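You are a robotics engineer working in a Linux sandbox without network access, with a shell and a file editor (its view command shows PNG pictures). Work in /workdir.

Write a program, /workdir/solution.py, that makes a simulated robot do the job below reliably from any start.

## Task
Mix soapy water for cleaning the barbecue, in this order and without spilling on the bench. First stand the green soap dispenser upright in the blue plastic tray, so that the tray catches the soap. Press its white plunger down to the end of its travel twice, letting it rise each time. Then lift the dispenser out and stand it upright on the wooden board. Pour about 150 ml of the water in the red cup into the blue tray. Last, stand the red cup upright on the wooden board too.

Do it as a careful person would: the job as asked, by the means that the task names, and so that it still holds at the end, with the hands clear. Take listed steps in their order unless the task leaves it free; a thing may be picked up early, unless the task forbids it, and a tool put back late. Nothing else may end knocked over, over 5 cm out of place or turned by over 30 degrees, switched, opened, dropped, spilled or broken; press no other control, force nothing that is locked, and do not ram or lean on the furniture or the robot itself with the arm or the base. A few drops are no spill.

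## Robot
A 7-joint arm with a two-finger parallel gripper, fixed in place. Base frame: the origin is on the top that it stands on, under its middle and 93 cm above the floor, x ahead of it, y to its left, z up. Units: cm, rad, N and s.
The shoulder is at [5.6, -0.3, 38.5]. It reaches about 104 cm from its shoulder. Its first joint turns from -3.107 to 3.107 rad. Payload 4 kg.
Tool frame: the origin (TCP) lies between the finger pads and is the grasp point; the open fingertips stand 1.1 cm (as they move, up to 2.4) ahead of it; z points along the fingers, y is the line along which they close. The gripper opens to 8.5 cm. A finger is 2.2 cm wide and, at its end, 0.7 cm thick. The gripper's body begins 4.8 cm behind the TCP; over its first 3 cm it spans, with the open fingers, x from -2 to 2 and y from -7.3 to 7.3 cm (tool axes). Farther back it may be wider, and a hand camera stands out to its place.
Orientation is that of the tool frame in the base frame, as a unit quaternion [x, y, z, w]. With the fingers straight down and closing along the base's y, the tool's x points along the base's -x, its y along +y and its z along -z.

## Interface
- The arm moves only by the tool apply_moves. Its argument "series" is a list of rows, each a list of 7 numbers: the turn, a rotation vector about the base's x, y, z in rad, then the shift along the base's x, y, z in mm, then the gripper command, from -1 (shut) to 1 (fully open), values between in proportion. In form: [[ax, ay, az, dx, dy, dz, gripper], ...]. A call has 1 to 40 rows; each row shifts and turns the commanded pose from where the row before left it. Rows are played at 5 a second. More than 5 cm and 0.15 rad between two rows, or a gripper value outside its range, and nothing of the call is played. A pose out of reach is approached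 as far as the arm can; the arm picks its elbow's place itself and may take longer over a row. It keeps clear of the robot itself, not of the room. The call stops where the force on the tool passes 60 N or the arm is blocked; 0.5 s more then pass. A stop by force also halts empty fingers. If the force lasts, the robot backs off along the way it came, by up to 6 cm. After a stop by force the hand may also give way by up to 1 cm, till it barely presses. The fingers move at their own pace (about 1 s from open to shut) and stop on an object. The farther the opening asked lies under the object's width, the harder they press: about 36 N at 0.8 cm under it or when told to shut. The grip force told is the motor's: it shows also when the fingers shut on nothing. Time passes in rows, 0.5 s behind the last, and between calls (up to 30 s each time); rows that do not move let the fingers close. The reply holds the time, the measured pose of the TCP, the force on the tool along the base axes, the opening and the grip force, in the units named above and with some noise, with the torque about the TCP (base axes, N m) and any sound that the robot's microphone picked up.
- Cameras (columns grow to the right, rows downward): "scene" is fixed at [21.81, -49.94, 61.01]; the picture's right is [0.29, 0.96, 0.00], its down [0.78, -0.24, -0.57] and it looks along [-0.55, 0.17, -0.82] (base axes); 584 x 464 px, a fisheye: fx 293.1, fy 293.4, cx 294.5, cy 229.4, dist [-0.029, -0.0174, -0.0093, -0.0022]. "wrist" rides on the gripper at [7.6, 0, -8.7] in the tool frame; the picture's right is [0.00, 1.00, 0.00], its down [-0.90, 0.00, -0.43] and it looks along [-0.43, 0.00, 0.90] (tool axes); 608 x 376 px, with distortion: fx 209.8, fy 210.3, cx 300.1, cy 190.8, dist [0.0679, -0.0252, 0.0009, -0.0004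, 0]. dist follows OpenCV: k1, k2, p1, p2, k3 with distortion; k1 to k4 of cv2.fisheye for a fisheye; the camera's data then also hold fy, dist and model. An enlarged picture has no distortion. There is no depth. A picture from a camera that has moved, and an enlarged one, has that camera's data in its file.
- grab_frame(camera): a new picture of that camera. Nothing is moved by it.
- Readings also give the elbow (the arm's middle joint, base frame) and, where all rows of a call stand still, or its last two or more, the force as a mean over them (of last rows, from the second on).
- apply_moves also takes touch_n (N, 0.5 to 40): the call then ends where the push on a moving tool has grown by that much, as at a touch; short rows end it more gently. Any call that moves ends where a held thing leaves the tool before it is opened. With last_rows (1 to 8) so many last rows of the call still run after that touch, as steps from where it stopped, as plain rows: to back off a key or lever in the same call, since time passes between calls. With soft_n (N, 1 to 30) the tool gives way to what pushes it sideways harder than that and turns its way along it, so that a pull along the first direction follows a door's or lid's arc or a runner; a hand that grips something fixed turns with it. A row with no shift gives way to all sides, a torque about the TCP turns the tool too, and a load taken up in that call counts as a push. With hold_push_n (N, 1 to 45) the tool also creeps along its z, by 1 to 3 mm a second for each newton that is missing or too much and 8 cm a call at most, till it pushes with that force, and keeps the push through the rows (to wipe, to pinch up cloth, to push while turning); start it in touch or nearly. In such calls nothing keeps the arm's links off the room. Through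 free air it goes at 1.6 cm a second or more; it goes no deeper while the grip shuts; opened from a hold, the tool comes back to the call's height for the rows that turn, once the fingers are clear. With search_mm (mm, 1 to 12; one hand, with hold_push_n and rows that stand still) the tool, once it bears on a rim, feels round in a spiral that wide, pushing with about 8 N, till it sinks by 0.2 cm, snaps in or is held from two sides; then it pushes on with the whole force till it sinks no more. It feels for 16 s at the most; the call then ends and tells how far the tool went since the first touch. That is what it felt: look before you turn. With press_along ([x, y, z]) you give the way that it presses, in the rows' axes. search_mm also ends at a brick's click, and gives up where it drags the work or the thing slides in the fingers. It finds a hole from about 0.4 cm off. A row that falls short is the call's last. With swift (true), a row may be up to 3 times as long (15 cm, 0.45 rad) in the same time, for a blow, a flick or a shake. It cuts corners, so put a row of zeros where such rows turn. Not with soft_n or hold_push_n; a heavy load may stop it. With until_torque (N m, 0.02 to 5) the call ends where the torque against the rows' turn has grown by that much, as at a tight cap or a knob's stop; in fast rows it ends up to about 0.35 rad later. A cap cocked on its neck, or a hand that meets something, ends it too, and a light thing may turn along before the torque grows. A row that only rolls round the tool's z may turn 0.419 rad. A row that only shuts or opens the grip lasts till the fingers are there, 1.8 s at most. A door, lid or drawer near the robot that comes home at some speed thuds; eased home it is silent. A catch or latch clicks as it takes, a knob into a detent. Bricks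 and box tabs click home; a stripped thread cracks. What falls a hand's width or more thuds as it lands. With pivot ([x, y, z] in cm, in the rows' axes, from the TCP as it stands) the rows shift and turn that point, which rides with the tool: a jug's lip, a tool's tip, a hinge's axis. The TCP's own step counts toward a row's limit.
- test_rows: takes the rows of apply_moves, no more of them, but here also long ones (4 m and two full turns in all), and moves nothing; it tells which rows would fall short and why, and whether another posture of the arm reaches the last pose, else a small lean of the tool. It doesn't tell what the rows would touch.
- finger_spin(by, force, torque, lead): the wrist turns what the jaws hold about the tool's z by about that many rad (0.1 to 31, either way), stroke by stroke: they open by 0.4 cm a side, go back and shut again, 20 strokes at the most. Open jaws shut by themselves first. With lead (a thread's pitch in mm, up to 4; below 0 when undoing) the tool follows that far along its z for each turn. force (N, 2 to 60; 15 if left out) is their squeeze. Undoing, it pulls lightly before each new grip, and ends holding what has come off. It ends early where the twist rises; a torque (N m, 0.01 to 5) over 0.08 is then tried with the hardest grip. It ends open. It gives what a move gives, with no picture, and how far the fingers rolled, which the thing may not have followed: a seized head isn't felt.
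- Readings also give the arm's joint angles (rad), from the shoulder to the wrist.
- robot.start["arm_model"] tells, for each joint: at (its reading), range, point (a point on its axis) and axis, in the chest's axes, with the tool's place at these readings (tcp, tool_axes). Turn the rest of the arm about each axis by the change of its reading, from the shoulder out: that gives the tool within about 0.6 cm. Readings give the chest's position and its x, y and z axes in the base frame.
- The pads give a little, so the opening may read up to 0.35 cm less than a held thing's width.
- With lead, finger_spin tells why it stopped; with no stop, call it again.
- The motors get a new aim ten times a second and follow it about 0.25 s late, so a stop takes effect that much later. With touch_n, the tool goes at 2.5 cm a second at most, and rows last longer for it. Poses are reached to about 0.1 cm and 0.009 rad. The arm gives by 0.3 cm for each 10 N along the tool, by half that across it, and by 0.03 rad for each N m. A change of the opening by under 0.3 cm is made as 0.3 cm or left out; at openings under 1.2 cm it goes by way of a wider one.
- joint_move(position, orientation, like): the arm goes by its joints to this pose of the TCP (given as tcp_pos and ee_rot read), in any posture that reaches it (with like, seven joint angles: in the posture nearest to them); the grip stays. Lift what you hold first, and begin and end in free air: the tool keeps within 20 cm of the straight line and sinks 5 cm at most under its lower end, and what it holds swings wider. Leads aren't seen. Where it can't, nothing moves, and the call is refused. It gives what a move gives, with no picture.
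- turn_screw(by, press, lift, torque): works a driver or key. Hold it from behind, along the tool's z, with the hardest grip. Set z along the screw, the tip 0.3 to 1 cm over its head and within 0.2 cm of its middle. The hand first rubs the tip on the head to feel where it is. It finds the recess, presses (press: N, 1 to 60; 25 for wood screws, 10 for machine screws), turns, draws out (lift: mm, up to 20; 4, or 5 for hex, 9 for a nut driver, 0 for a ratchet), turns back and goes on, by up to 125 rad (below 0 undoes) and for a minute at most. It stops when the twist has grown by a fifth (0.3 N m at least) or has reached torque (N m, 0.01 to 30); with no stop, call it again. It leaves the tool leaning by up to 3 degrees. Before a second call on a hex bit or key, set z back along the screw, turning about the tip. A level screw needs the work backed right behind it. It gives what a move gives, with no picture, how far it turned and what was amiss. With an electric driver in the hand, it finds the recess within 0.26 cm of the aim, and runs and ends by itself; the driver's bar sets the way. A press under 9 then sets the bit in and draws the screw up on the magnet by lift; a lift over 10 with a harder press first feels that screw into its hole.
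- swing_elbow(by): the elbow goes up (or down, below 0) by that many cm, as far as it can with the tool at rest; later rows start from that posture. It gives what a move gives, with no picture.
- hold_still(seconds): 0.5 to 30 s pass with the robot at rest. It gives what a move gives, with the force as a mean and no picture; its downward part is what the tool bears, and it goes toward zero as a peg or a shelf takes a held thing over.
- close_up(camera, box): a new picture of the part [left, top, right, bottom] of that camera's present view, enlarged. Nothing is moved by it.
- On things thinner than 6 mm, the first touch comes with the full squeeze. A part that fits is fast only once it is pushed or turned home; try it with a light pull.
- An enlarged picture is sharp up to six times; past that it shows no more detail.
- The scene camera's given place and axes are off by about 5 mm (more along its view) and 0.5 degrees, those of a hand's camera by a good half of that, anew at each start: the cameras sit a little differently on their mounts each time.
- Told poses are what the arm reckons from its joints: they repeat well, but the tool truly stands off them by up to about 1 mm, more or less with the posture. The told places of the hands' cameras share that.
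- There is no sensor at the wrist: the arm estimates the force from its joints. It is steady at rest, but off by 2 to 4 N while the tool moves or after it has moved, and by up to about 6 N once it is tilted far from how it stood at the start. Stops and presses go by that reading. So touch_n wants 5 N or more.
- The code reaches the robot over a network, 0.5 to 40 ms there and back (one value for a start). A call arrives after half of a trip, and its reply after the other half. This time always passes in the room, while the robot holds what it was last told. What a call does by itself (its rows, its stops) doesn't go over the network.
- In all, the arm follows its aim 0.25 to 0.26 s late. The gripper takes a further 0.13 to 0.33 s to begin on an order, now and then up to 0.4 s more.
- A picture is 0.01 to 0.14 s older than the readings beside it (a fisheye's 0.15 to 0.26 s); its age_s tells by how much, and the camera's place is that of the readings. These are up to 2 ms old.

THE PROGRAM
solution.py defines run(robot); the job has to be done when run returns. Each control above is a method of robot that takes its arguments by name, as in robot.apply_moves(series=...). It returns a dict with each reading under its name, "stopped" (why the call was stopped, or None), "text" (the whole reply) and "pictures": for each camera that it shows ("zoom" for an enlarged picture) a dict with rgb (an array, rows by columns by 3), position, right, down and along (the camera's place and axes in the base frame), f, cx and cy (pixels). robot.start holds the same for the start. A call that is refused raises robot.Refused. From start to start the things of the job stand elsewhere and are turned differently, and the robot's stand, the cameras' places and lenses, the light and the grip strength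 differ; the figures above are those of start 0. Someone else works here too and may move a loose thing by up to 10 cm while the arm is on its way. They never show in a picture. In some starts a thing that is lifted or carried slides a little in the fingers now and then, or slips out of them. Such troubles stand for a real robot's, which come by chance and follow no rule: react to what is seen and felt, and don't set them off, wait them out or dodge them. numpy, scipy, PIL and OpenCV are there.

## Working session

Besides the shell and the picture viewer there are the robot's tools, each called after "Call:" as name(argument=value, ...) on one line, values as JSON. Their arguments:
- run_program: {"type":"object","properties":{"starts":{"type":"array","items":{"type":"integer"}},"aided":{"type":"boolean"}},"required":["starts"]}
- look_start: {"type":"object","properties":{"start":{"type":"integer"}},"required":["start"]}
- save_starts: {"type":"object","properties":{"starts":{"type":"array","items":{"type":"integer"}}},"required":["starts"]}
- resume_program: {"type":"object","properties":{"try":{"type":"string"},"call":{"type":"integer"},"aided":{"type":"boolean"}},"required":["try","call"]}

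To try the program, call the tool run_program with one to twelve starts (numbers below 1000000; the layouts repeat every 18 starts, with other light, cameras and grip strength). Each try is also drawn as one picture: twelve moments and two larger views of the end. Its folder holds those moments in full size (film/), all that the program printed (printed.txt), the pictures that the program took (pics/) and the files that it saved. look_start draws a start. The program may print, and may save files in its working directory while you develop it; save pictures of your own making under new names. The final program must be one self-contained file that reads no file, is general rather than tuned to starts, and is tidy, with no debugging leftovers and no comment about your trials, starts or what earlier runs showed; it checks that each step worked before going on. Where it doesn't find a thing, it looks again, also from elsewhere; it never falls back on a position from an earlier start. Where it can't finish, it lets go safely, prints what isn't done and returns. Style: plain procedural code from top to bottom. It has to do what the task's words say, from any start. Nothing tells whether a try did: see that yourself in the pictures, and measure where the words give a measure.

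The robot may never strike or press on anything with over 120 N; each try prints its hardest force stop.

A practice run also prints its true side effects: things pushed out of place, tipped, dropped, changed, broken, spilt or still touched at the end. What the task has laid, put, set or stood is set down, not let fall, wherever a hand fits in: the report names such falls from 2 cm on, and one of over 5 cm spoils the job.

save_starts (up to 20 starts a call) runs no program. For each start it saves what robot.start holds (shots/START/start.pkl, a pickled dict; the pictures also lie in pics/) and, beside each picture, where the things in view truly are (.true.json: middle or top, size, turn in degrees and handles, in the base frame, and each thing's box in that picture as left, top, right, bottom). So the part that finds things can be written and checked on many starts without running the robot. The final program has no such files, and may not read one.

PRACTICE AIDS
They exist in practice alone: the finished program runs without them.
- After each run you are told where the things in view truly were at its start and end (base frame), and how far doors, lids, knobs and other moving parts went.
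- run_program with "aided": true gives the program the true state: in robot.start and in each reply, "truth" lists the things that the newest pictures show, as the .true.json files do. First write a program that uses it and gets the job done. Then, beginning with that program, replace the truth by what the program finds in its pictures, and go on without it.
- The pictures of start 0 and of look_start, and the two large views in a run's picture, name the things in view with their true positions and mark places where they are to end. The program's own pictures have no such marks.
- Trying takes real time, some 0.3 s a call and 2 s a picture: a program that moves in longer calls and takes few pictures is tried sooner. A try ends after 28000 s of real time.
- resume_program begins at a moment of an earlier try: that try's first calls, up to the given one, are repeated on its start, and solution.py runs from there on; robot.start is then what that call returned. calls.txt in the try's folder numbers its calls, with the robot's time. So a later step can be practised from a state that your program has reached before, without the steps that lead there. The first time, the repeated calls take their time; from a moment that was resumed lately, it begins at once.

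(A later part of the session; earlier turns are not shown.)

```bash
cd /workdir && cat parts/30_see.py
```

```text
# ---------------------------------------------------------------- pictures

def project(view, points):
    """Pixel places of points, and whether they lie in the picture."""
    offset = points - view["position"]
    x, y, z = offset @ view["right"], offset @ view["down"], offset @ view["along"]
    k = view.get("dist", np.zeros(4))
    if view.get("model") == "fisheye":
        radius = np.hypot(x, y) + 1e-9
        angle = np.arctan2(radius, z)
        scale = angle * np.polyval([*k[3::-1], 1], angle ** 2) / radius
        x, y, inside = x * scale, y * scale, angle < 1.03
    else:
        x, y = x / np.maximum(z, 0.1), y / np.maximum(z, 0.1)
        square = x * x + y * y
        scale, inside = 1 + k[0] * square + k[1] * square ** 2, (z > 0.5) & (square < 3)
        x, y = (x * scale + 2 * k[2] * x * y + k[3] * (square + 2 * x * x),
                y * scale + 2 * k[3] * x * y + k[2] * (square + 2 * y * y))
    u, v = view["cx"] + view["f"] * x, view["cy"] + view.get("fy", view["f"]) * y
    rows, columns = view["rgb"].shape[:2]
    return u, v, inside & (u > 0) & (u < columns - 1) & (v > 0) & (v < rows - 1)


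def in_sight(view, points):
    """Whether points lie in the picture with no part of the robot before them."""
    rays = points - view["position"]
    length = np.linalg.norm(rays, axis=-1, keepdims=True)
    centres, radii = view["balls"]
    centres = centres - view["position"]
    along = rays / length @ centres.T
    hidden = (along > 0) & (along < length) & ((centres ** 2).sum(1) - along ** 2 < radii ** 2)
    return project(view, points)[2] & ~hidden.any(-1)


def likeness(view, name):
    """How well each pixel's colour fits a thing, from 0 to 1."""
    if name not in view["maps"]:
        smooth = cv2.GaussianBlur(view["rgb"].astype(np.float32) / 255, (0, 0), 0.6)
        hue, colour, light = cv2.split(cv2.cvtColor(smooth, cv2.COLOR_RGB2HSV))
        hue = np.where(hue > 300, hue - 360, hue)
        if name == "tray":
            fit = ramp(np.abs(hue - 232), 40, 25) * ramp(colour, 0.2, 0.5)
        elif name in ("cup", "bottle"):
            fit = ramp(np.abs(hue + 5), 34, 20) * ramp(colour, 0.15, 0.45)
        elif name == "dispenser":
            fit = ramp(np.abs(hue - 132), 68, 36) * ramp(colour, 0.1, 0.22) * ramp(light, 0.2, 0.32)
        elif name == "board":
            fit = ramp(hue + 68 * colour, 84, 62) * ramp(hue, 14, 22) * ramp(colour, 0.18, 0.28)
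        elif name == "bench":
            fit = ramp(np.abs(hue - 48), 22, 14) * ramp(colour, 0.26, 0.4) - 0.6 * ramp(colour, 0.28, 0.18)
            fit = fit * ramp(light, 0.2, 0.35)
        elif name == "water":
            fit = (smooth[..., 1] + smooth[..., 2]) / (2 * smooth[..., 0] + 0.01)
        elif name == "white":
            fit = ramp(colour, 0.35, 0.1) * ramp(light, 0.25, 0.45)
        else:
            fit = -np.log(light + 0.05) / 2
        view["maps"][name] = fit.astype(np.float32)
    return view["maps"][name]


def sampled(view, image, points):
    """An image's values at the places of a two-dimensional array of points."""
    u, v, _ = project(view, points)
    return cv2.remap(image, u.astype(np.float32), v.astype(np.float32), cv2.INTER_LINEAR, None, cv2.BORDER_REPLICATE)


# ---------------------------------------------------------------- finding things

def guesses(views, name, centre, reach, foot, count):
    """Likely places of a thing within reach of a centre, from the pictures laid flat at its heights."""
    step = 2.0 if name == "bench" else 1.0
    _, length, width, _ = np.max(SHAPES[name], axis=0)
    margin = np.ceil((np.hypot(length, width) + 3) / step)
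    cells = step * np.arange(-margin - reach // step, margin + reach // step + 1)
    x, y = np.meshgrid(centre[0] + cells, centre[1] + cells)
    layers = []
    for height, *slab in (SHAPES[name] if name in CLEAR_HEIGHTS else SHAPES[name][-1:]):
        points = np.stack([x, y, np.full_like(x, foot + height)], -1)
        seen = [in_sight(view, points) for view in views]
        total = sum(sampled(view, likeness(view, name), points) * mask for view, mask in zip(views, seen))
        layers.append(((total / (sum(seen) + 0.3)).astype(np.float32), slab))
    u, v = np.meshgrid(*[step * np.arange(-margin, margin + 1)] * 2)
    turns = np.radians(np.arange(0, 180, TURN_STEPS.get(name, 180)))
    scores = np.zeros((len(turns),) + x.shape, np.float32)
    for i, turn in enumerate(turns):
        for layer, slab in layers:
            distance = outside(u * np.cos(turn) + v * np.sin(turn), v * np.cos(turn) - u * np.sin(turn), *slab)
            inner, band = ramp(distance, step / 2, -step / 2), ramp(np.abs(distance - 1.5 * step), 1.5 * step, step / 2)
            kernel = inner / inner.sum() - (0.3 if name == "bench" else 0.8) * band / band.sum()
            scores[i] += cv2.filter2D(layer, -1, kernel.astype(np.float32))
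    best = np.where(np.hypot(x - centre[0], y - centre[1]) <= reach, scores.max(0), -9)
    places = []
    for _ in range(count):
        cell = np.unravel_index(best.argmax(), best.shape)
        places.append(np.array([x[cell], y[cell], foot, turns[scores[:, cell[0], cell[1]].argmax()]]))
        best[np.hypot(x - x[cell], y - y[cell]) < 4] = -9
    return places


def hull_outline(view, body):
    """Points on a convex body's outline as a camera sees it, and the outward directions across the line of sight."""
    rays = body - view["position"]
    middle = (rays / np.linalg.norm(rays, axis=1, keepdims=True)).mean(0)
    plane = np.linalg.svd(middle[None])[2][1:]
    hull = cv2.convexHull((100 * rays @ plane.T / (rays @ middle)[:, None]).astype(np.float32), returnPoints=False)
    ring = rays[np.append(hull, hull[0])]
    ends = np.append(0, np.cumsum(np.linalg.norm(np.cross(ring[1:], ring[:-1]), axis=1)))
    marks = np.linspace(0, ends[-1], 110, endpoint=False)
    points = np.stack([np.interp(marks, ends, column) for column in ring.T], -1)
    normals = np.cross(points, np.diff(ring, axis=0)[np.searchsorted(ends, marks, "right") - 1])
    normals *= -np.sign(normals @ middle)[:, None] / np.linalg.norm(normals, axis=1, keepdims=True)
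    return points + view["position"], normals


def corners(name, place):
    """Points round the slices of a thing."""
    slices = [AROUND * radius + np.sign(AROUND) * [length - radius, width - radius, 0] + height * UP
              for height, length, width, radius in SHAPES[name]]
    return np.vstack(slices) @ spin(UP, place[3]).T + place[:3]


def outline(view, name, place):
    """The part of a thing's outline that shows its own colour."""
    points, normals = hull_outline(view, corners(name, place))
    low, high = CLEAR_HEIGHTS.get(name, (-1, 99))
    clear = (points[:, 2] > place[2] + low) & (points[:, 2] < place[2] + high)
    return points[clear], normals[clear]


def blank_cup(view, place):
    """Keep the cup from being taken for the washing-up bottle, which is as red."""
    points, normals = hull_outline(view, corners("cup", place))
    u, v, inside = project(view, points + 0.7 * normals)
    if inside.sum() > 2:
        ring = cv2.convexHull(np.column_stack([u, v])[inside].astype(np.int32))
        cv2.fillConvexPoly(likeness(view, "bottle"), ring, 0.0)


def edges_across(view, image, points, normals, step):
    """How sharply an image falls outward at 41 places across each outline point; 1 is a full step."""
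    profiles = sampled(view, image, points[:, None] + step * np.arange(-20, 21)[:, None] * normals[:, None])
    taps = np.arange(-7, 8) * np.exp(-np.arange(-7, 8) ** 2 / 12.5)
    return cv2.filter2D(profiles, -1, -(taps / taps[8:].sum())[None], borderType=cv2.BORDER_REPLICATE)


def best_motion(edges, effects):
    """The motion, in steps, that lays an outline on the strongest edges, and their mean strength.

    `effects` tells how far each kind of motion shifts each point outward.
    """
    motions = np.array(combinations(*[np.linspace(-5, 5, 15)] * effects.shape[1]))
    at = np.clip(20 + effects @ motions, 0, 39.99)
    whole, rows = at.astype(int), np.arange(len(edges))[:, None]
    score = (edges[rows, whole] * (1 - at % 1) + edges[rows, whole + 1] * (at % 1)).mean(0)
    best = np.argmax(score - 0.0003 * (motions ** 2).sum(0))
    return motions[:, best], score[best]


def fitted(view, name, place):
    """A thing's place refined by its outline in one picture, the fit's quality and the share of the outline seen."""
    _, length, width, _ = np.max(SHAPES[name], axis=0)
    quality, share = 0.0, 0.0
    for step in (0.3, 0.15, 0.06):
        points, normals = outline(view, name, place)
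        seen = in_sight(view, points + 0.5 * normals) & in_sight(view, points - 0.5 * normals)
        if seen.sum() < 0.2 * len(seen) + 3:
            return place, 0.0, 0.0
        points, normals = points[seen], normals[seen]
        effects = normals[:, :2]
        if length != width:
            effects = np.column_stack([effects, (np.cross(UP, points - place[:3]) * normals).sum(1) / length])
        motion, score = best_motion(edges_across(view, likeness(view, name), points, normals, step), effects)
        place = place + step * np.array([*motion[:2], 0, motion[2:].sum() / length])
        if step == 0.15:
            quality, share = score, seen.mean()
    return place, quality, share


def located(views, name, centre, reach, foot=0.0, allowed=None):
    """The place of a thing near a centre that the pictures agree on best, and its quality."""
    best, best_quality = None, 0.0
    for guess in guesses(views, name, centre, reach, foot, 5):
        if allowed is not None and not allowed(guess):
            continue
        places, qualities, shares = map(np.array, zip(*[fitted(view, name, guess) for view in views]))
        nearness = np.array([30 / np.linalg.norm(view["position"] - guess[:3]) for view in views])
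        quality = (qualities * shares * nearness).sum() / ((shares * nearness).sum() + 0.03)
        if quality > best_quality:
            weights = (np.maximum(qualities, 0) * shares) ** 2 * nearness ** 3 + 1e-9
            best, best_quality = weights @ places / weights.sum(), quality
    return best, best_quality


def spout_turn(views, place):
    """The direction of the dispenser's spout, and by how much it stands out from all others."""
    turns = np.radians(np.arange(0, 360, 2.0))
    line = place[:3] + SPOUT_HEIGHT * UP + np.linspace(2.5, SPOUT_LENGTH - 0.5, 14)[:, None] * level(turns)[:, None]
    score, total = 0.0, 0.05
    for view in views:
        own = fitted(view, "dispenser", place)
        points = line + own[0][:3] - place[:3]
        aside = np.cross(points - view["position"], level(turns)[:, None])
        aside *= 1.0 / np.linalg.norm(aside, axis=-1, keepdims=True)
        left, middle, right = (sampled(view, likeness(view, "white"), points + s * aside) for s in (-1, 0, 1))
        sight = view["position"] - place[:3] - SPOUT_HEIGHT * UP
        weight = own[1] * max(sight[2], 0) * 30 / (sight @ sight)
        ridge = middle - np.maximum(left, right) + 0.3 * (middle - (left + right) / 2) + 0.2 * middle
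        score, total = score + weight * (ridge * in_sight(view, points)).mean(1), total + weight
    best = np.argmax(score)
    others = np.abs(wrapped(turns - turns[best])) > 0.35
    return turns[best], (score[best] - score[others].max()) / total


def camera_shift(view):
    """How far the hand camera sits from its told place, in the tool frame, by where it shows the open fingertips."""
    shift = np.zeros(3)
    for step in (0.12, 0.08, 0.05, 0.02):
        pads = [np.transpose(combinations(*PAD)) * [1, side, 1] - shift for side in (-1, 1)]
        outlines = [hull_outline(view, view["tcp"] + pad @ view["tool"].T) for pad in pads]
        points, normals = map(np.vstack, zip(*outlines))
        x, _, z = ((points - view["tcp"]) @ view["tool"] + shift).T
        free = z > np.where(x > 0, 0.0, -1.5)
        edges = edges_across(view, likeness(view, "dark"), points[free], normals[free], step)
        shift = shift + step * best_motion(edges, -normals[free] @ view["tool"])[0]
    return shift


def as_view(job, picture, on_hand):
    """A picture with what is needed to read it: the arm's place and the parts of the robot that hide things."""
    centres, radii = arm_balls(job, job["q"])
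    posts = np.array([(x, y, z, radius - 1) for x, y, _, _, _, radius, top in STAND[1:3] for z in np.arange(9, top, 3)])
    centres, radii = np.vstack([centres, posts[:, :3]]), np.append(radii, posts[:, 3])
    view = dict(picture)
    view.update(maps={}, tcp=job["tcp"], tool=job["tool"])
    if on_hand:
        view["position"] = view["position"] + view["tool"] @ job["camera_shift"]
    apart = np.linalg.norm(centres - view["position"], axis=1) > radii + 1
    view["balls"] = centres[apart], radii[apart]
    return view
```

```bash
cd /workdir && cat parts/40_move.py
```

```text
# ---------------------------------------------------------------- moving

def noted(job, reply):
    job.update(q=np.array(reply["joint angles"]), tcp=np.array(reply["tcp_pos"]), width=reply["width"],
               tool=Rotation.from_quat(reply["ee_rot"]).as_matrix(), force=np.array(reply["wrist_force"]))
    return reply


def slipped_out(job):
    return job["held"] is not None and job["width"] < GRIP_WIDTH[job["held"]["name"]] - 0.9


def play(job, tcp, tool, **options):
    """Move through poses, one a row.  Returns why the arm stopped, or None."""
    turns = Rotation.from_matrix([job["tool"], *np.broadcast_to(tool, (len(tcp), 3, 3))])
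    shifts = 10 * np.diff(np.vstack([job["tcp"], tcp]), axis=0)
    rows = np.column_stack([(turns[1:] * turns[:-1].inv()).as_rotvec(), shifts, np.full(len(tcp), job["grip"])])
    for first in range(0, len(rows), 40):
        stopped = noted(job, job["robot"].apply_moves(series=rows[first:first + 40].tolist(), **options))["stopped"]
        if stopped:
            return stopped
    return None


def glide(job, tcp, tool, step=2.0, **options):
    """Move straight to a pose, by `step` cm a row at most."""
    turn = Rotation.from_matrix(tool @ job["tool"].T).as_rotvec()
    rows = int(max(np.linalg.norm(tcp - job["tcp"]) / step, np.linalg.norm(turn) / 0.08)) + 1
    shares = np.arange(1, rows + 1)[:, None] / rows
    tools = Rotation.from_rotvec(shares * turn).as_matrix() @ job["tool"]
    return play(job, job["tcp"] + shares * (tcp - job["tcp"]), tools, **options)


def set_grip(job, command):
    job["grip"] = command
    noted(job, job["robot"].apply_moves(series=[[0, 0, 0, 0, 0, 0, command]] * 4))


def wait(job, seconds):
    noted(job, job["robot"].hold_still(seconds=seconds))


def run_path(job, path):
    """Follow a joint-space path in short joint moves.  Returns whether the arm kept to it."""
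    longest = 0.3 if job["held"] else 0.45
    for number, q in enumerate(path[1:], 1):
        if number + 1 < len(path) and np.abs(path[number + 1] - job["q"]).max() < longest:
            continue
        _, _, tcp, tool = chain(job["arm"], q)
        try:
            reply = noted(job, job["robot"].joint_move(
                position=tcp.tolist(), orientation=Rotation.from_matrix(tool).as_quat().tolist(), like=q.tolist()))
        except job["robot"].Refused:
            return False
        if reply["stopped"] or np.abs(job["q"] - q).max() > 0.35 or slipped_out(job):
            return False
    return True


def travel(job, ways):
    """Go to the first pose of the cheapest way that has a clear path.  Returns that way, or None."""
    cost, first = ways["cost"], ways["q"]
    for _ in range(6):
        if not len(cost) or slipped_out(job):
            break
        near = np.argsort(cost + (0.6 if job["held"] else 0.3) * np.linalg.norm(first - job["q"], axis=1))[:150]
        _, faults, direct = judged_paths(job, first[near], np.zeros((3, 8)))
        rating, found = cost[near] + direct - faults + np.minimum(faults, 1.5 + 0.01 * faults), []
        while len(found) < 4 and not any(fault < 1.0 for _, fault, _, _ in found):
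            best = near[rating.argmin()]
            path, fault = route(job, first[best])
            found.append((ways["cost"][best] + fault, fault, best, path))
            penalty = 1.5 * ramp(np.abs(first - first[best]).max(1), 1.5, 0.2)
            cost, rating = cost + penalty, rating + penalty[near]
        _, fault, best, path = min(found, key=lambda option: option[0])
        if fault < BLOCKED and run_path(job, path):
            return {key: values[best] for key, values in ways.items()}
    return None


# ---------------------------------------------------------------- looking

def picture(job, camera="wrist"):
    return as_view(job, job["robot"].grab_frame(camera=camera)["pictures"][camera], camera == "wrist")


def on_free_bench(job, name, place):
    """Whether a place lies on the bench and is not that of another standing thing."""
    others = [other for key, other in job["things"].items() if key in ("cup", "bottle", "dispenser") and key != name]
    clear = name in ("tray", "board") or all(np.linalg.norm(other[:2] - place[:2]) > 5.5 for other in others)
    return clear and outside(*local(job["things"]["bench"], place[:3])[:2], 85, 25.5, 0) < 0


def support_at(job, place):
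    """What a thing at this place stands on."""
    for name in ("tray", "board"):
        if outside(*local(job["things"][name], place[:3])[:2], *SHAPES[name][0][1:]) < 0:
            return name
    return "bench"


def update_things(job, view, wanted):
    """Note what one picture shows of the wanted thing, and of others that have clearly been moved.

    Returns how far the wanted thing is from its last known place, or None if it is not seen.
    """
    shift = None
    for name in SEEN:
        old = job["things"].get(name)
        if old is None or np.linalg.norm(view["position"] - old[:3]) > 90:
            continue
        place, quality, share = fitted(view, name, old)
        if quality < SEEN[name] + 0.15:
            other, other_quality = located([view], name, old, 13, old[2], lambda p: on_free_bench(job, name, p))
            if other_quality > max(quality + 0.08, SEEN[name] + 0.05):
                place, quality, share = fitted(view, name, other)
        if name in GRIP_WIDTH and place[2] != SUPPORTS[support_at(job, place)][0]:
            place = np.array([*place[:2], SUPPORTS[support_at(job, place)][0], place[3]])
            place, quality, share = fitted(view, name, place)
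        moved = np.linalg.norm(place[:2] - old[:2])
        if name == wanted and quality >= SEEN[name] and share > 0.3:
            job["things"][name], shift = place, moved
        elif moved > 3 and quality >= 0.55 and share > 0.5:
            job["things"][name] = place
        if name == "dispenser":
            job["things"][name][3] = old[3]
        if name == "cup":
            blank_cup(view, job["things"][name])
    return shift


def settled_look(job, name):
    """Look until a thing is seen at rest.  Returns how far it is from where it was thought to be, or None."""
    before = job["things"][name].copy()
    for _ in range(6):
        job["view"] = picture(job)
        moved = update_things(job, job["view"], name)
        if moved is None:
            return None
        if moved < 0.5:
            return np.linalg.norm(job["things"][name][:2] - before[:2])
        wait(job, 0.6)
    return None


def go_and_see(job, target, distances, avoid=()):
    """Take the hand camera to a place from which it sees a point, away from the given camera places."""
    heading, dip, distance = combinations(HEADINGS, np.radians([35, 50, 65, 80]), distances)
    tool = facing(heading, dip)
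    sight = tool @ (CAMERA_ALONG - 0.22 * CAMERA_DOWN)
    camera = target - distance[:, None] * sight
    line = target + np.linspace(0.1, 1, 10)[:, None, None] * (camera - target)
    extra = 1.5 * ramp(-sight[:, 2], 0.95, 0.5) + 0.02 * distance
    for x, y, _, length, width, radius, height in STAND:
        hidden = (outside(line[..., 0] - x, line[..., 1] - y, length, width, radius) < 1) & (line[..., 2] < height)
        extra = extra + 3 * hidden.any(0)
    for place in avoid:
        extra = extra + 3 * ramp(np.linalg.norm(camera - place, axis=1), 25, 8)
    return travel(job, stances(job, (camera - tool @ CAMERA)[:, None], tool[:, None], extra)) is not None


def glimpse(job, name, later):
    """On the way to later poses, stop where the camera sees a thing past the load, and look at it."""
    place, view = job["things"][name], picture(job)
    height, length, width, _ = SHAPES[name][-1]
    rim = place[:3] + height * UP + np.clip(1.4 * AROUND, -1, 1) * [length, width, 0] @ spin(UP, place[3]).T
    heading, bearing, distance = combinations(HEADINGS, [-1.1, -0.75, 0.75, 1.1], [19.0, 26.0, 34.0])
    tcp = place[:3] + 16.0 * UP - distance[:, None] * level(heading + bearing)
    tool = facing(heading, job["held"]["dip"])
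    share = in_sight(view, view["tcp"] + (rim - tcp[:, None]) @ tool @ view["tool"].T).mean(1)
    extra = unsafe_to_carry(job, tcp) + 0.02 * distance + 2 * ramp(share, 0.8, 0.5) + 10 * ramp(share, 0.5, 0.2)
    for _ in range(3):
        if travel(job, chained(stances(job, tcp[:, None], tool[:, None], extra), later)) is None:
            return False
        if settled_look(job, name) is not None:
            return True
        extra = extra + 3 * ramp(np.linalg.norm(tcp - job["tcp"], axis=1), 15, 5)
    return False


def moved_meanwhile(job, name):
    """Whether the scene camera shows a thing away from its known place."""
    before = job["things"][name]
    update_things(job, picture(job, "scene"), None)
    return job["things"][name] is not before


def survey(job, views):
    """Look along the bench with the hand camera, from above whatever stands on it, and find the things."""
    things = job["things"]
    things["bench"] = things["unknown"] = guesses(views, "bench", np.zeros(2), 76, 0.0, 1)[0]
    along, across, _ = local(things["bench"], job["arm"]["point"][0])
    stops = [(s, -0.7 * across * (s == along), 0) for s in along + np.array([-70, -35, 0, 35, 70]) if abs(s) < 78]
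    hand_at = local(things["bench"], job["tcp"])[0]
    if abs(hand_at - stops[-1][0]) < abs(hand_at - stops[0][0]):
        stops.reverse()
    for repeat in range(2):
        for stop in stops[::-1] if repeat else stops:
            target = things["bench"][:3] + spin(UP, things["bench"][3]) @ stop
            if go_and_see(job, target, [48.0, 56.0], [view["position"] for view in views[2:]] if repeat else []):
                views.append(picture(job))
                things["bench"] = things["unknown"] = guesses(views, "bench", things["bench"], 30, 0.0, 1)[0]
        find_things(job, views)
        missing = [name for name in ("tray", "board", "dispenser", "cup") if name not in things]
        if not missing:
            del things["unknown"]
            job["camera_shift"] = np.median([camera_shift(view) for view in views[1:]], axis=0)
            return
    raise RuntimeError("did not find the " + " and the ".join(missing))


def find_things(job, views):
    things = job["things"]
    for name in SEEN:
        things.pop(name, None)
    for name in SEEN:
        place, quality = located(views, name, things["bench"], 84, 0.0, lambda p: on_free_bench(job, name, p))
        if quality >= SEEN[name]:
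            things[name] = place
            for view in views if name == "cup" else []:
                blank_cup(view, place)
    if "dispenser" in things:
        things["dispenser"][3], job["spout_clarity"] = spout_turn(views, things["dispenser"])


def inspect(job, name):
    """Go and look at a thing, from elsewhere if it is not seen, and read the direction of the dispenser's spout."""
    tried, views = [], []
    for _ in range(4):
        target = job["things"][name][:3] + 0.7 * SHAPES[name][-1][0] * UP
        if not go_and_see(job, target, [34.0, 42.0], tried):
            break
        tried.append(job["tcp"] + job["tool"] @ CAMERA)
        moved = settled_look(job, name)
        if moved is None:
            continue
        if name != "dispenser":
            return True
        views = [job["view"]] + (views if moved < 1.5 else [])
        job["things"][name][3], job["spout_clarity"] = spout_turn(views, job["things"][name])
        if job["spout_clarity"] > 0.3:
            return True
    return False
```

```bash
cd /workdir && cat parts/50_task.py
```

```text
# ---------------------------------------------------------------- ways to take and to set down

def grip_track(name, foot, heading, dip, support):
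    """Poses from the stand-off in to the grip on a standing thing, and from there straight up."""
    tool = facing(heading, dip)[..., None, :, :]
    grip = foot + GRIP_HEIGHT[name] * UP - GRIP_SHORT * level(heading)
    back, up = np.array([[1, 0.6, 0.3, 0, 0], [0, 0, 0, 0, 1]])[..., None]
    return grip[..., None, :] - STAND_OFF * back * tool[..., 2] + SUPPORTS[support][1] * up * UP, tool


def spout_cost(turn, dip):
    """Cost of how near the hand comes to the plunger and the spout, turned that far from the hand's heading."""
    tcp, tool = grip_track("dispenser", np.zeros(3), -turn, dip, "bench")
    hand = tcp[:, 3, None] + HAND[:, :3] @ tool[:, 0].swapaxes(-1, -2)
    top = np.array(LOADS["dispenser"])[6:]
    gap = (np.linalg.norm(hand[:, :, None] - top[:, :3], axis=-1) - HAND[:, 3:] - top[:, 3]).min((1, 2))
    return 1.5 * ramp(gap, 2.5, 0) ** 2 + BLOCKED * (gap < 0)


def taking_ways(job, name):
    place = job["things"][name]
    dip, heading = combinations(GRIP_DIPS[name], HEADINGS)
    turn = place[3] - heading
    extra = spout_cost(turn, dip) if name == "dispenser" else 0 * dip
    tcp, tool = grip_track(name, place[:3], heading, dip, support_at(job, place))
    return stances(job, tcp, tool, extra, name, dip=dip, turn=turn, heading=heading)


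def tray_ways(job, name, dips, turns):
    """Ways to stand the dispenser in the tray, its spout over the tray's longer part, for each grip."""
    tray = job["things"]["tray"]
    dip, turn, axis, askew = combinations(np.unique(dips), np.unique(turns), tray[3] + np.array([0, np.pi]),
                                          np.radians([-40, -28, -14, 0, 14, 28, 40]))
    foot = tray[:3] - 3.2 * level(axis) - 1.2 * np.sin(askew)[:, None] * level(axis + np.pi / 2)
    tcp, tool = grip_track(name, foot + SUPPORTS["tray"][0] * UP, axis + askew - turn, dip, "tray")
    return stances(job, tcp[:, ::-1], tool, 4 * askew ** 2, name, dip=dip, turn=turn)


def board_ways(job, name, dips, turns=None):
    """Ways to stand a thing well within the board, where it lies on the bench, and apart from the other thing."""
    things = job["things"]
    dip, x, y, heading = combinations(np.unique(dips), [-11.0, -5.5, 0.0, 5.5, 11.0], [-5.5, 0.0, 5.5],
                                      HEADINGS[::1 if np.size(dips) == 1 else 2])
    foot = things["board"][:3] + np.column_stack([x, y, 0 * x + SUPPORTS["board"][0]]) @ spin(UP, things["board"][3]).T
    edge = outside(*local(things["bench"], foot)[:, :2].T, *SHAPES["bench"][0][1:])
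    extra = 0.3 * (x / 11) ** 2 + 0.4 * (y / 5.5) ** 2 + 2 * ramp(edge, -9, -3) + BLOCKED * (edge > -3)
    if name == "cup" and "dispenser" in things:
        room = outside(*(local(things["dispenser"], foot)[:, :2] - [2, 0]).T, 6, 4, 4)
        extra = extra + ramp(room, 12, 6) + BLOCKED * (room < 6)
    elif name == "dispenser" and job["held"]:
        extra = extra + hindrance(job, foot, heading + job["held"]["turn"])
    tcp, tool = grip_track(name, foot, heading, dip, "board")
    return stances(job, tcp[:, ::-1], tool, extra, name, dip=dip)


def bench_ways(job):
    """Ways to stand the held thing on a free part of the bench."""
    things, held = job["things"], job["held"]
    x, y, heading = combinations(np.arange(-75, 76, 6.0), [-14.0, -7.0, 0.0, 7.0, 14.0], HEADINGS[::3])
    foot = things["bench"][:3] + np.column_stack([x, y, 0 * x]) @ spin(UP, things["bench"][3]).T
    extra = 0.03 * np.linalg.norm(foot - job["tcp"], axis=1)
    extra += BLOCKED * (outside(foot[:, 0] - STAND[0][0], foot[:, 1] - STAND[0][1], *STAND[0][3:6]) < 6)
    for name in set(things) - {"bench"}:
        extra += BLOCKED * (outside(*local(things[name], foot)[:, :2].T, *BLOCKS[name][0][1:4]) < 6)
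    tcp, tool = grip_track(held["name"], foot, heading, held["dip"] + 0 * x, "bench")
    return stances(job, tcp[:, ::-1], tool, extra, held["name"])


def hindrance(job, foot, turn):
    """The cost of standing the cup on the board later, with the dispenser at each of these places."""
    cup = sorted_ways(board_ways(dict(job, held=None), "cup", GRIP_DIPS["cup"][:2]), 1500)
    cost = 0.0
    for point in (foot, foot + 0.7 * SPOUT_LENGTH * level(turn)):
        for back in (0, 8, 16, 24):
            room = cdist(point[:, :2], (cup["tcp"][:, 1] - back * cup["tool"][:, 1, :, 2])[:, :2])
            cost = np.maximum(cost, ramp(room, 18, 13) + 10 * ramp(room, 13, 8))
    return (cup["cost"] + cost).min(1, initial=BLOCKED / 2)


# ---------------------------------------------------------------- taking and setting down

def let_go(job, distance=STAND_OFF):
    """Open the fingers, note where the held thing is left and draw back from it."""
    held, job["held"] = job["held"], None
    if held:
        heading = np.arctan2(job["tool"][1, 2], job["tool"][0, 2])
        place = np.append(job["tcp"] + job["tool"] @ held["foot"], heading + held["turn"])
        place[2] = SUPPORTS[support_at(job, place)][0]
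        job["things"][held["name"]] = place
    set_grip(job, OPEN)
    glide(job, job["tcp"] - distance * job["tool"][:, 2], job["tool"], 1.5)


def close_in(job, name, way):
    """From the stand-off, look at a thing, close in on it and grip it.  Returns whether it is in the fingers."""
    for step in (1, 3):
        moved = settled_look(job, name)
        if moved is None or moved > 1.8:
            return False
        tcp, tool = grip_track(name, job["things"][name][:3], way["heading"], way["dip"], "bench")
        if glide(job, tcp[step], tool[0], 0.5, touch_n=6):
            return False
    set_grip(job, 2 * (GRIP_WIDTH[name] - 1.5) / 8.5 - 1)
    return abs(job["width"] - GRIP_WIDTH[name]) < 0.6


def take(job, name, next_ways):
    """Pick a thing up, with a grip that suits the ways that come next.  Returns whether it is held."""
    if not inspect(job, name):
        raise RuntimeError(f"did not see the {name} standing")
    ways = taking_ways(job, name)
    way = travel(job, chained(ways, next_ways(job, name, ways["dip"], ways["turn"])))
    if way is None:
        raise RuntimeError(f"found no way to the {name}")
    if not close_in(job, name, way):
        let_go(job, (job["tcp"] - way["tcp"][0]) @ job["tool"][:, 2])
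        return False
    place, balls = job["things"].pop(name), np.array(LOADS[name])
    foot = (place[:3] - job["tcp"]) @ job["tool"]
    balls[:, :3] = foot + balls[:, :3] @ spin(UP, place[3]).T @ job["tool"]
    job["held"] = {"name": name, "dip": way["dip"], "turn": way["turn"], "axes": job["tool"].T, "foot": foot,
                   "balls": balls}
    # At the end of its reach the arm has to draw a thing nearer before it can lift it.
    nearer = 3 * max(shoulder_torque(job["arm"], job["q"], name) - MOST_TORQUE, 0)
    clear = job["tcp"] + SUPPORTS[support_at(job, place)][1] * UP - nearer * level(way["heading"])
    if nearer:
        glide(job, job["tcp"] + UP - nearer * level(way["heading"]), way["tool"][0], 0.6)
    if not slipped_out(job):
        glide(job, clear, way["tool"][0], 1.0)
    if slipped_out(job) or job["tcp"][2] < clear[2] - 1.5:
        let_go(job)
    return job["held"] is not None


def lower(job, tcp, tool):
    """Lower the held thing till it stands, with the tool at about the given place.  Returns whether it does."""
    if glide(job, tcp + 3.0 * UP, tool, 0.5, touch_n=8) and job["tcp"][2] > tcp[2] + 3.2:
        return False
    for _ in range(5):
        before = job["tcp"][2]
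        if not glide(job, tcp - 1.0 * UP, tool, 0.25, touch_n=6) or slipped_out(job):
            return False
        if job["tcp"][2] < tcp[2] + 0.3 or before - job["tcp"][2] < 0.3:
            return True
    return False


def carry(job, support, next_ways):
    """Carry the held thing to the start of a way at a support, which is looked at just before.

    Returns that way, or None if the thing has slipped out of the fingers.
    """
    held = job["held"]
    for _ in range(4):
        seen = glimpse(job, support, next_ways(job, held["name"], held["dip"], held["turn"]))
        way = travel(job, next_ways(job, held["name"], held["dip"], held["turn"])) if seen else None
        if slipped_out(job):
            let_go(job, 8.0)
            return None
        if way is None:
            break
        if not moved_meanwhile(job, support):
            return way
    raise RuntimeError(f"could not bring the {held['name']} to the {support}")


def stands_on(job, name, support):
    """Whether a thing is seen upright and well within its support; in the tray, with its spout over it too."""
    if (settled_look(job, name) is None and not inspect(job, name)) or not inspect(job, support):
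        raise RuntimeError(f"did not see the {name} standing on the {support}")
    place, under = job["things"][name], job["things"][support]
    margins = [(place[:3], 3.0)] + [(place[:3] + SPOUT_LENGTH * level(place[3]), 0.7)] * (support == "tray")
    return all(outside(*local(under, point)[:2], *SHAPES[support][0][1:]) < -margin for point, margin in margins)


def put_down(job):
    """Stand a held thing on a free part of the bench, or failing that right below, and let go of it."""
    if job["held"] and not slipped_out(job):
        way = travel(job, bench_ways(job))
        if way is None or not lower(job, way["tcp"][1], way["tool"][1]):
            glide(job, job["tcp"] * [1, 1, 0] + 5 * UP, job["tool"], 0.4, touch_n=8)
    if job["held"]:
        let_go(job)


def stand(job, name, support):
    """See to it that a thing stands on the board or in the tray."""
    next_ways = tray_ways if support == "tray" else board_ways
    for _ in range(8):
        way = carry(job, support, next_ways) if job["held"] or take(job, name, next_ways) else None
        if way is None:
            continue
        if lower(job, way["tcp"][1], way["tool"][1]) or slipped_out(job):
            let_go(job)
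            if stands_on(job, name, support):
                return
        else:
            glide(job, way["tcp"][0], way["tool"][0], 1.0)
    raise RuntimeError(f"could not stand the {name} on the {support}")


# ---------------------------------------------------------------- pumping

def press_track(job, heading, dip, heights):
    """Poses that hold the lower edge of the shut fingertips at heights over the middle of the plunger."""
    tool = facing(heading, dip)[..., None, :, :]
    top = job["things"]["dispenser"][:3] + PLUNGER_TOP * UP
    return top + np.outer(heights, UP) - tool @ FINGERTIP, tool


def stroke(job, way):
    """Press the plunger till it sinks no more, then let it rise.  Returns whether it went its whole travel."""
    (above, top, pressed), (tool,) = press_track(job, way["heading"], way["dip"], [3.0, 0.0, -PLUNGER_TRAVEL])
    glide(job, above, tool, 1.0)
    wait(job, 0.5)
    rest, at_end = job["force"][2], False
    if not glide(job, pressed, tool, 0.3):
        for _ in range(14):
            before = job["tcp"][2]
            noted(job, job["robot"].apply_moves(series=[[0, 0, 0, 0, 0, dz, job["grip"]] for dz in (-2, 0, 0)]))
            push, depth = job["force"][2] - rest, top[2] - job["tcp"][2]
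            at_end = push > 16 and before - job["tcp"][2] < 0.06 and abs(depth - PLUNGER_TRAVEL) < 0.6
            if at_end or push > 30 or depth > PLUNGER_TRAVEL + 0.8:
                break
    glide(job, above, tool, 0.5)
    wait(job, 2.0)
    return at_end


def pump(job):
    """Press the plunger down to the end of its travel twice."""
    strokes = 0
    for _ in range(4):
        heading, dip = combinations(HEADINGS, np.radians([55.0, 70.0, 85.0]))
        tcp, tool = press_track(job, heading, dip, [12.0, 6.0, 0.0, -2.0])
        way = travel(job, stances(job, tcp, tool, ramp(dip, 1.5, 0.9), "dispenser", heading=heading, dip=dip))
        if way is None:
            break
        moved = settled_look(job, "dispenser")
        if moved is None or moved > 1.8:
            if not inspect(job, "dispenser") or not stands_on(job, "dispenser", "tray"):
                stand(job, "dispenser", "tray")
            continue
        set_grip(job, SHUT)
        while strokes < 2 and stroke(job, way):
            strokes += 1
        glide(job, way["tcp"][0], way["tool"][0])
        set_grip(job, OPEN)
        if strokes == 2:
            return
    raise RuntimeError(f"pressed the plunger {strokes} of 2 times")
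```

```bash
cd /workdir && cat parts/60_pour.py parts/90_run.py dev/tail.py build.sh dev/dbg.sh
```

```text
# ---------------------------------------------------------------- pouring

def water_kept(lip, tilt):
    """The ml in the cup under a level plane that meets its wall at a height, for tilts of the cup."""
    z = np.linspace(*CUP_INSIDE[0], 400)
    radius = np.interp(z, *CUP_INSIDE)
    chord = (np.interp(lip, *CUP_INSIDE) - (lip - z) / np.tan(np.maximum(tilt, 1e-6))[..., None]) / radius
    angle = 2 * np.arccos(np.clip(chord, -1, 1))
    return (radius ** 2 * (angle - np.sin(angle)) / 2).mean(-1) * (z[-1] - z[0])


def seen_rim(view, foot, axes):
    """The foot of the held cup by where a picture shows its rim, and the fit's quality."""
    for step in (0.25, 0.1, 0.03):
        points, normals = hull_outline(view, foot + corners("cup", np.zeros(4)) @ axes.T)
        rim = ((points - foot) @ axes[:, 2] > CUP_HEIGHT - 0.5) & project(view, points + 0.3 * normals)[2]
        motion, quality = best_motion(edges_across(view, likeness(view, "cup"), points[rim], normals[rim], step),
                                      normals[rim])
        foot = foot + step * motion
    return foot, quality


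def seen_level(view, foot, axes):
    """The height at which the grey water meets the cup's red wall, and how clear that edge is."""
    heights, lean = combinations(np.arange(0.6, 9.5, 0.04), np.linspace(-0.06, 0.06, 7))
    forward = view["tool"][:, 2] @ axes * [1, 1, 0]
    middle = heights[:, None] * UP + ((CUP_HEIGHT - heights) * lean)[:, None] * forward / np.linalg.norm(forward)
    edge = middle[:, None] + (np.interp(heights, *CUP_INSIDE) - 0.06)[:, None, None] * AROUND
    eye = (view["position"] - foot) @ axes
    at_mouth = eye + (edge - eye) * (CUP_HEIGHT - eye[2]) / (edge[..., 2:] - eye[2])
    seen = np.linalg.norm(at_mouth[..., :2], axis=-1) < CUP_MOUTH - 0.3
    inner, outer = (sampled(view, likeness(view, "water"), foot + (edge + s * AROUND) @ axes.T) for s in (-0.08, 0.08))
    score = ((inner - outer) * seen).sum(1) / (seen.sum(1) + 3) - 8 * lean ** 2
    return heights[score.argmax()], score.max()


def water_in_cup(job):
    """The ml of water that the hand camera sees in the upright cup; notes how the cup sits in the fingers."""
    held = job["held"]
    for _ in range(3):
        wait(job, 1.5)
        foot, axes, view = job["tcp"] + job["tool"] @ held["foot"], job["tool"] @ held["axes"], picture(job)
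        u, v, _ = project(view, foot + 9 * axes[:, 2])
        box = np.clip([u - 130, v - 110, u + 130, v + 110], 0, 2 * view["rgb"].shape[1::-1]).astype(int).tolist()
        view = as_view(job, job["robot"].close_up(camera="wrist", box=box)["pictures"]["zoom"], True)
        foot, quality = seen_rim(view, foot, axes)
        height, clarity = seen_level(view, foot, axes)
        if quality > 0.4 and clarity > 0.08:
            held["foot"] = (foot - job["tcp"]) @ job["tool"]
            return float(water_kept(height, 0.0))
    return None


def pour_track(job, heading, side, dip, rim, tilts):
    """Poses that tip the cup about its lip, low over the middle of the tray.

    It tips toward `side` of the hand's heading; `rim` is the middle of its mouth in the tool frame.
    """
    upright, way = facing(-side, dip), heading + side
    tool = spin(UP, way)[..., None, :, :] @ spin([0, 1, 0], tilts) @ upright[..., None, :, :]
    lip = rim + CUP_MOUTH * upright[..., 0, :]
    over = job["things"]["tray"][:3] - 1.5 * level(way)[..., None, :] + np.outer(8 + CUP_HEIGHT * np.cos(tilts), UP)
    return over - (tool @ lip[..., None, :, None])[..., 0], tool


def pouring_ways(job, name, dips, turns=None):
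    """Ways to pour into the tray and to go on to the board, for each dip of the grip."""
    dip, heading, side = combinations(np.unique(dips), HEADINGS, np.radians([-90, -45, 0, 45, 90]))
    rim = np.array([GRIP_SHORT, 0, CUP_HEIGHT - GRIP_HEIGHT[name]]) @ facing(0.0, dip)
    tcp, tool = pour_track(job, heading, side, dip, rim, np.linspace(0, MOST_TILT, 8))
    crosswise = np.abs(np.sin(heading + side - job["things"]["tray"][3]))
    ways = stances(job, tcp, tool, 0.4 * crosswise, name, dip=dip, heading=heading, side=side)
    return chained(ways, board_ways(job, name, dips))


def tip(job, way, tilt):
    """Tip the cup over the tray, let the water run till it stops, and right the cup again."""
    held = job["held"]
    rim = held["foot"] + CUP_HEIGHT * held["axes"][:, 2]
    tcp, tool = pour_track(job, way["heading"], way["side"], held["dip"], rim, np.linspace(0, tilt, 36))
    if not glide(job, tcp[0], tool[0]) and not play(job, tcp[1:], tool[1:]):
        wait(job, 3.0)
    back = np.linalg.norm(tool - job["tool"], axis=(1, 2)).argmin()
    play(job, tcp[:back + 1:2][::-1], tool[:back + 1:2][::-1])


def pour(job):
    """Pour from the cup into the tray, measuring by the water's level before and after."""
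    tilts, full = np.linspace(MOST_TILT, 0, 150), None
    for _ in range(6):
        way = carry(job, "tray", pouring_ways) if job["held"] or take(job, "cup", pouring_ways) else None
        tilt, surplus = 0.0, OVER_THE_LIP
        for _ in range(4):
            left = water_in_cup(job) if way and not slipped_out(job) else None
            if left is None:
                break
            full = full or left
            if full - left > POUR_ML - 12:
                print(f"Poured about {full - left:.0f} of {full:.0f} ml.")
                return
            if tilt:
                surplus = min(left - water_kept(CUP_HEIGHT, tilt), surplus + 20)
            tilt = np.interp(full - POUR_ML - surplus, water_kept(CUP_HEIGHT, tilts), tilts)
            tip(job, way, tilt)
    raise RuntimeError("could not measure out the water")


# ---------------------------------------------------------------- the job

def run(robot):
    job = {"robot": robot, "arm": arm_model(robot.start), "things": {}, "held": None, "grip": OPEN,
           "camera_shift": np.zeros(3), "dice": np.random.default_rng(0)}
    noted(job, robot.start)
    pictures = robot.start["pictures"]
    to_do = ["stand the dispenser in the tray", "press its plunger twice", "stand the dispenser on the board",
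             "pour the water into the tray", "stand the cup on the board"]
    try:
        survey(job, [as_view(job, pictures["scene"], False), as_view(job, pictures["wrist"], True)])
        stand(job, "dispenser", "tray")
        to_do.pop(0)
        pump(job)
        to_do.pop(0)
        stand(job, "dispenser", "board")
        to_do.pop(0)
        pour(job)
        to_do.pop(0)
        stand(job, "cup", "board")
        print("All steps are done.")
    except (RuntimeError, robot.Refused) as trouble:
        put_down(job)
        print(f"Stopped: {trouble}. Not done: {'; '.join(to_do)}.")


# ======== development logging ========
import pickle as _pickle, time as _time, traceback as _tb
np.set_printoptions(linewidth=200, suppress=True, precision=2)
_OUT = open('debug.txt', 'w'); _print = print
def print(*a):
    _print(*a, file=_OUT, flush=True)
    if str(a[0])[:4] in ('Pour', 'All ', 'Stop'): _print(*a)
    if str(a[0]) == '  STOPPED': _print('stop', a[1], str(a[3])[:40])
_LOG = []; _VIEWS = []; _TRUTH = {}; _JOB = {}
_NAMES = {'board': 'wooden board', 'tray': 'blue plastic tray', 'dispenser': 'dish soap dispenser', 'cup': 'plastic cup', 'bottle': 'washing-up liquid'}
class _Proxy:
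    def __init__(s, r):
        s._r = r; s.start = r.start; s.Refused = r.Refused; s.n = 0; s.clock = 0
        for t in r.start.get('truth', []): _TRUTH[t['name']] = t
    def __getattr__(s, name):
        f = getattr(s._r, name)
        def call(**k):
            s.n += 1
            try: r = f(**k)
            except s._r.Refused as e:
                print('  REFUSED', s.n, name, str(e)[:300]); raise
            for t in r.get('truth', []) or []: _TRUTH[t['name']] = t
            s.clock = r.get('clock', s.clock)
            _LOG.append((s.n, name, k, {a: b for a, b in r.items() if a != 'pictures'}))
            if r.get('stopped') and 'as much as was asked' not in r['text']: print('  STOPPED', s.n, name, r['stopped'], r['text'][:300].replace('\n', ' | '))
            if name == 'joint_move':
                d = np.abs(np.array(r['joint angles']) - k['like']).max()
                if d > 0.25: print('  off plan', s.n, np.array(k['like']), r['joint angles'])
            return r
        return call
def _tag(): return '[%3d %5.1fs]' % (_JOB['job']['robot'].n, _JOB['job']['robot'].clock)
def _err(name, p):
    t = _TRUTH.get(_NAMES.get(name))
    if t is None: return '%s@(%.1f,%.1f)' % (name[:4], p[0], p[1])
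    s = '%s(%.2f,%.2f' % (name[:4], p[0] - t['centre'][0], p[1] - t['centre'][1])
    if name in ('tray', 'board'): s += ',%.0f' % np.degrees(wrapped(2 * (p[3] - np.radians(t['yaw']))) / 2)
    if name == 'dispenser': s += ',%.0f' % np.degrees(wrapped(p[3] - np.radians(t['yaw'] - 90)))
    return s + ')'
def _wrap(name, after):
    if name not in globals(): return
    f = globals()[name]
    def g(*a, **k):
        if isinstance(a[0], dict) and 'robot' in a[0]: _JOB['job'] = a[0]
        t = _time.process_time(); r = f(*a, **k); after(r, _time.process_time() - t, *a, **k); return r
    globals()[name] = g
def _keep(r, t, job, *a, **k):
    _VIEWS.append({'view': {a: b for a, b in r.items() if a != 'maps'}, 'truth': dict(_TRUTH), 'n': job['robot'].n, 'q': job['q'], 'width': job['width'],
                   'things': {a: b.copy() for a, b in job['things'].items()}, 'held': _pickle.loads(_pickle.dumps(job['held'])), 'shift': job['camera_shift']})
_wrap('as_view', _keep)
_wrap('find_things', lambda r, t, job, *a: print(_tag(), 'find', ' '.join(_err(n, p) for n, p in job['things'].items()), '%.1fs' % t))
def _looked(r, t, job, view, wanted):
    old = _VIEWS[-1]['things']; _VIEWS[-1]['wanted'] = wanted
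    moved = ' '.join('MOVED ' + _err(n, p) for n, p in job['things'].items() if n != wanted and n in old and np.abs(p - old[n]).max() > 0.01)
    if wanted is None:
        if moved: print(_tag(), 'scene look', moved)
        return
    q = fitted(view, wanted, job['things'][wanted])
    print(_tag(), 'look', _err(wanted, job['things'][wanted]), 'q%.2f s%.2f' % q[1:], 'UNSEEN' if r is None else 'm%.1f' % r, moved)
_wrap('update_things', _looked)
def _short(r):
    if isinstance(r, dict): return {k: round(float(v), 2) for k, v in r.items() if np.ndim(v) == 0 and not isinstance(v, (str, dict))}
    return r
for _n in ('take', 'carry', 'glimpse', 'lower', 'stands_on', 'stroke', 'close_in', 'pour', 'pump', 'travel', 'stand', 'let_go'):
    _wrap(_n, lambda r, t, job, *a, _n=_n, **k: print(_tag(), _n, [x for x in a if isinstance(x, str)], '->', _short(r), 'tcp', job['tcp'], 'w', job['width'], 'q', job['q'], '%.1fs' % t))
_wrap('route', lambda r, t, job, goal: r[1] > 0.8 and print(_tag(), 'route', goal, 'cost %.2f %.1fs' % (r[1], t)))
_wrap('stances', lambda r, t, *a, **k: (t > 1.5 or r['cost'].min(initial=50) > 5) and print(_tag(), 'stances n=%d best %.2f %.1fs' % (len(r['cost']), r['cost'].min(initial=50), t)))
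_wrap('spout_turn', lambda r, t, *a: print('      spout %.0f clarity %.2f' % (np.degrees(r[0]), r[1])))
_wrap('seen_level', lambda r, t, *a: print('   level %.2f clarity %.2f' % r, '%.0f ml' % water_kept(r[0], 0.0)))
_wrap('seen_rim', lambda r, t, v, foot, axes: print('   rim', r[0] - foot, 'q%.2f' % r[1]))
_wrap('tip', lambda r, t, job, way, tilt: print(_tag(), 'tip %.1f' % np.degrees(tilt)))
#EXTRA
_run = run
def run(robot):
    try: _run(_Proxy(robot))
    except Exception: print(_tb.format_exc()); _print(_tb.format_exc()[-300:])
    _pickle.dump({'log': _LOG, 'views': _VIEWS, 'arm_model': robot.start['arm_model'], 'chest position': robot.start['chest position']}, open('log.pkl', 'wb'))
#!/bin/bash
cd /workdir; cat parts/*.py "$@" > solution.py; python -c "import ast;ast.parse(open('solution.py').read())"; wc -l solution.py
#!/bin/bash
# usage: dbg.sh run from to
awk -v a=${2:-0} -v b=${3:-9999} '{ if (match($0,/^\[ *[0-9]+/)) { n=substr($0,2,RLENGTH-1)+0 } if (n>=a && n<=b) print }' /workdir/runs/$1/debug.txt | grep -vE "^\[[^]]*\] (carry|glimpse|stand|take) .*-> (True|\{|None)" | sed -E "s/ \[\] ->//; s/ [0-9.]+s$//; s/  +/ /g; s/'//g" | cut -c1-${4:-170}
```

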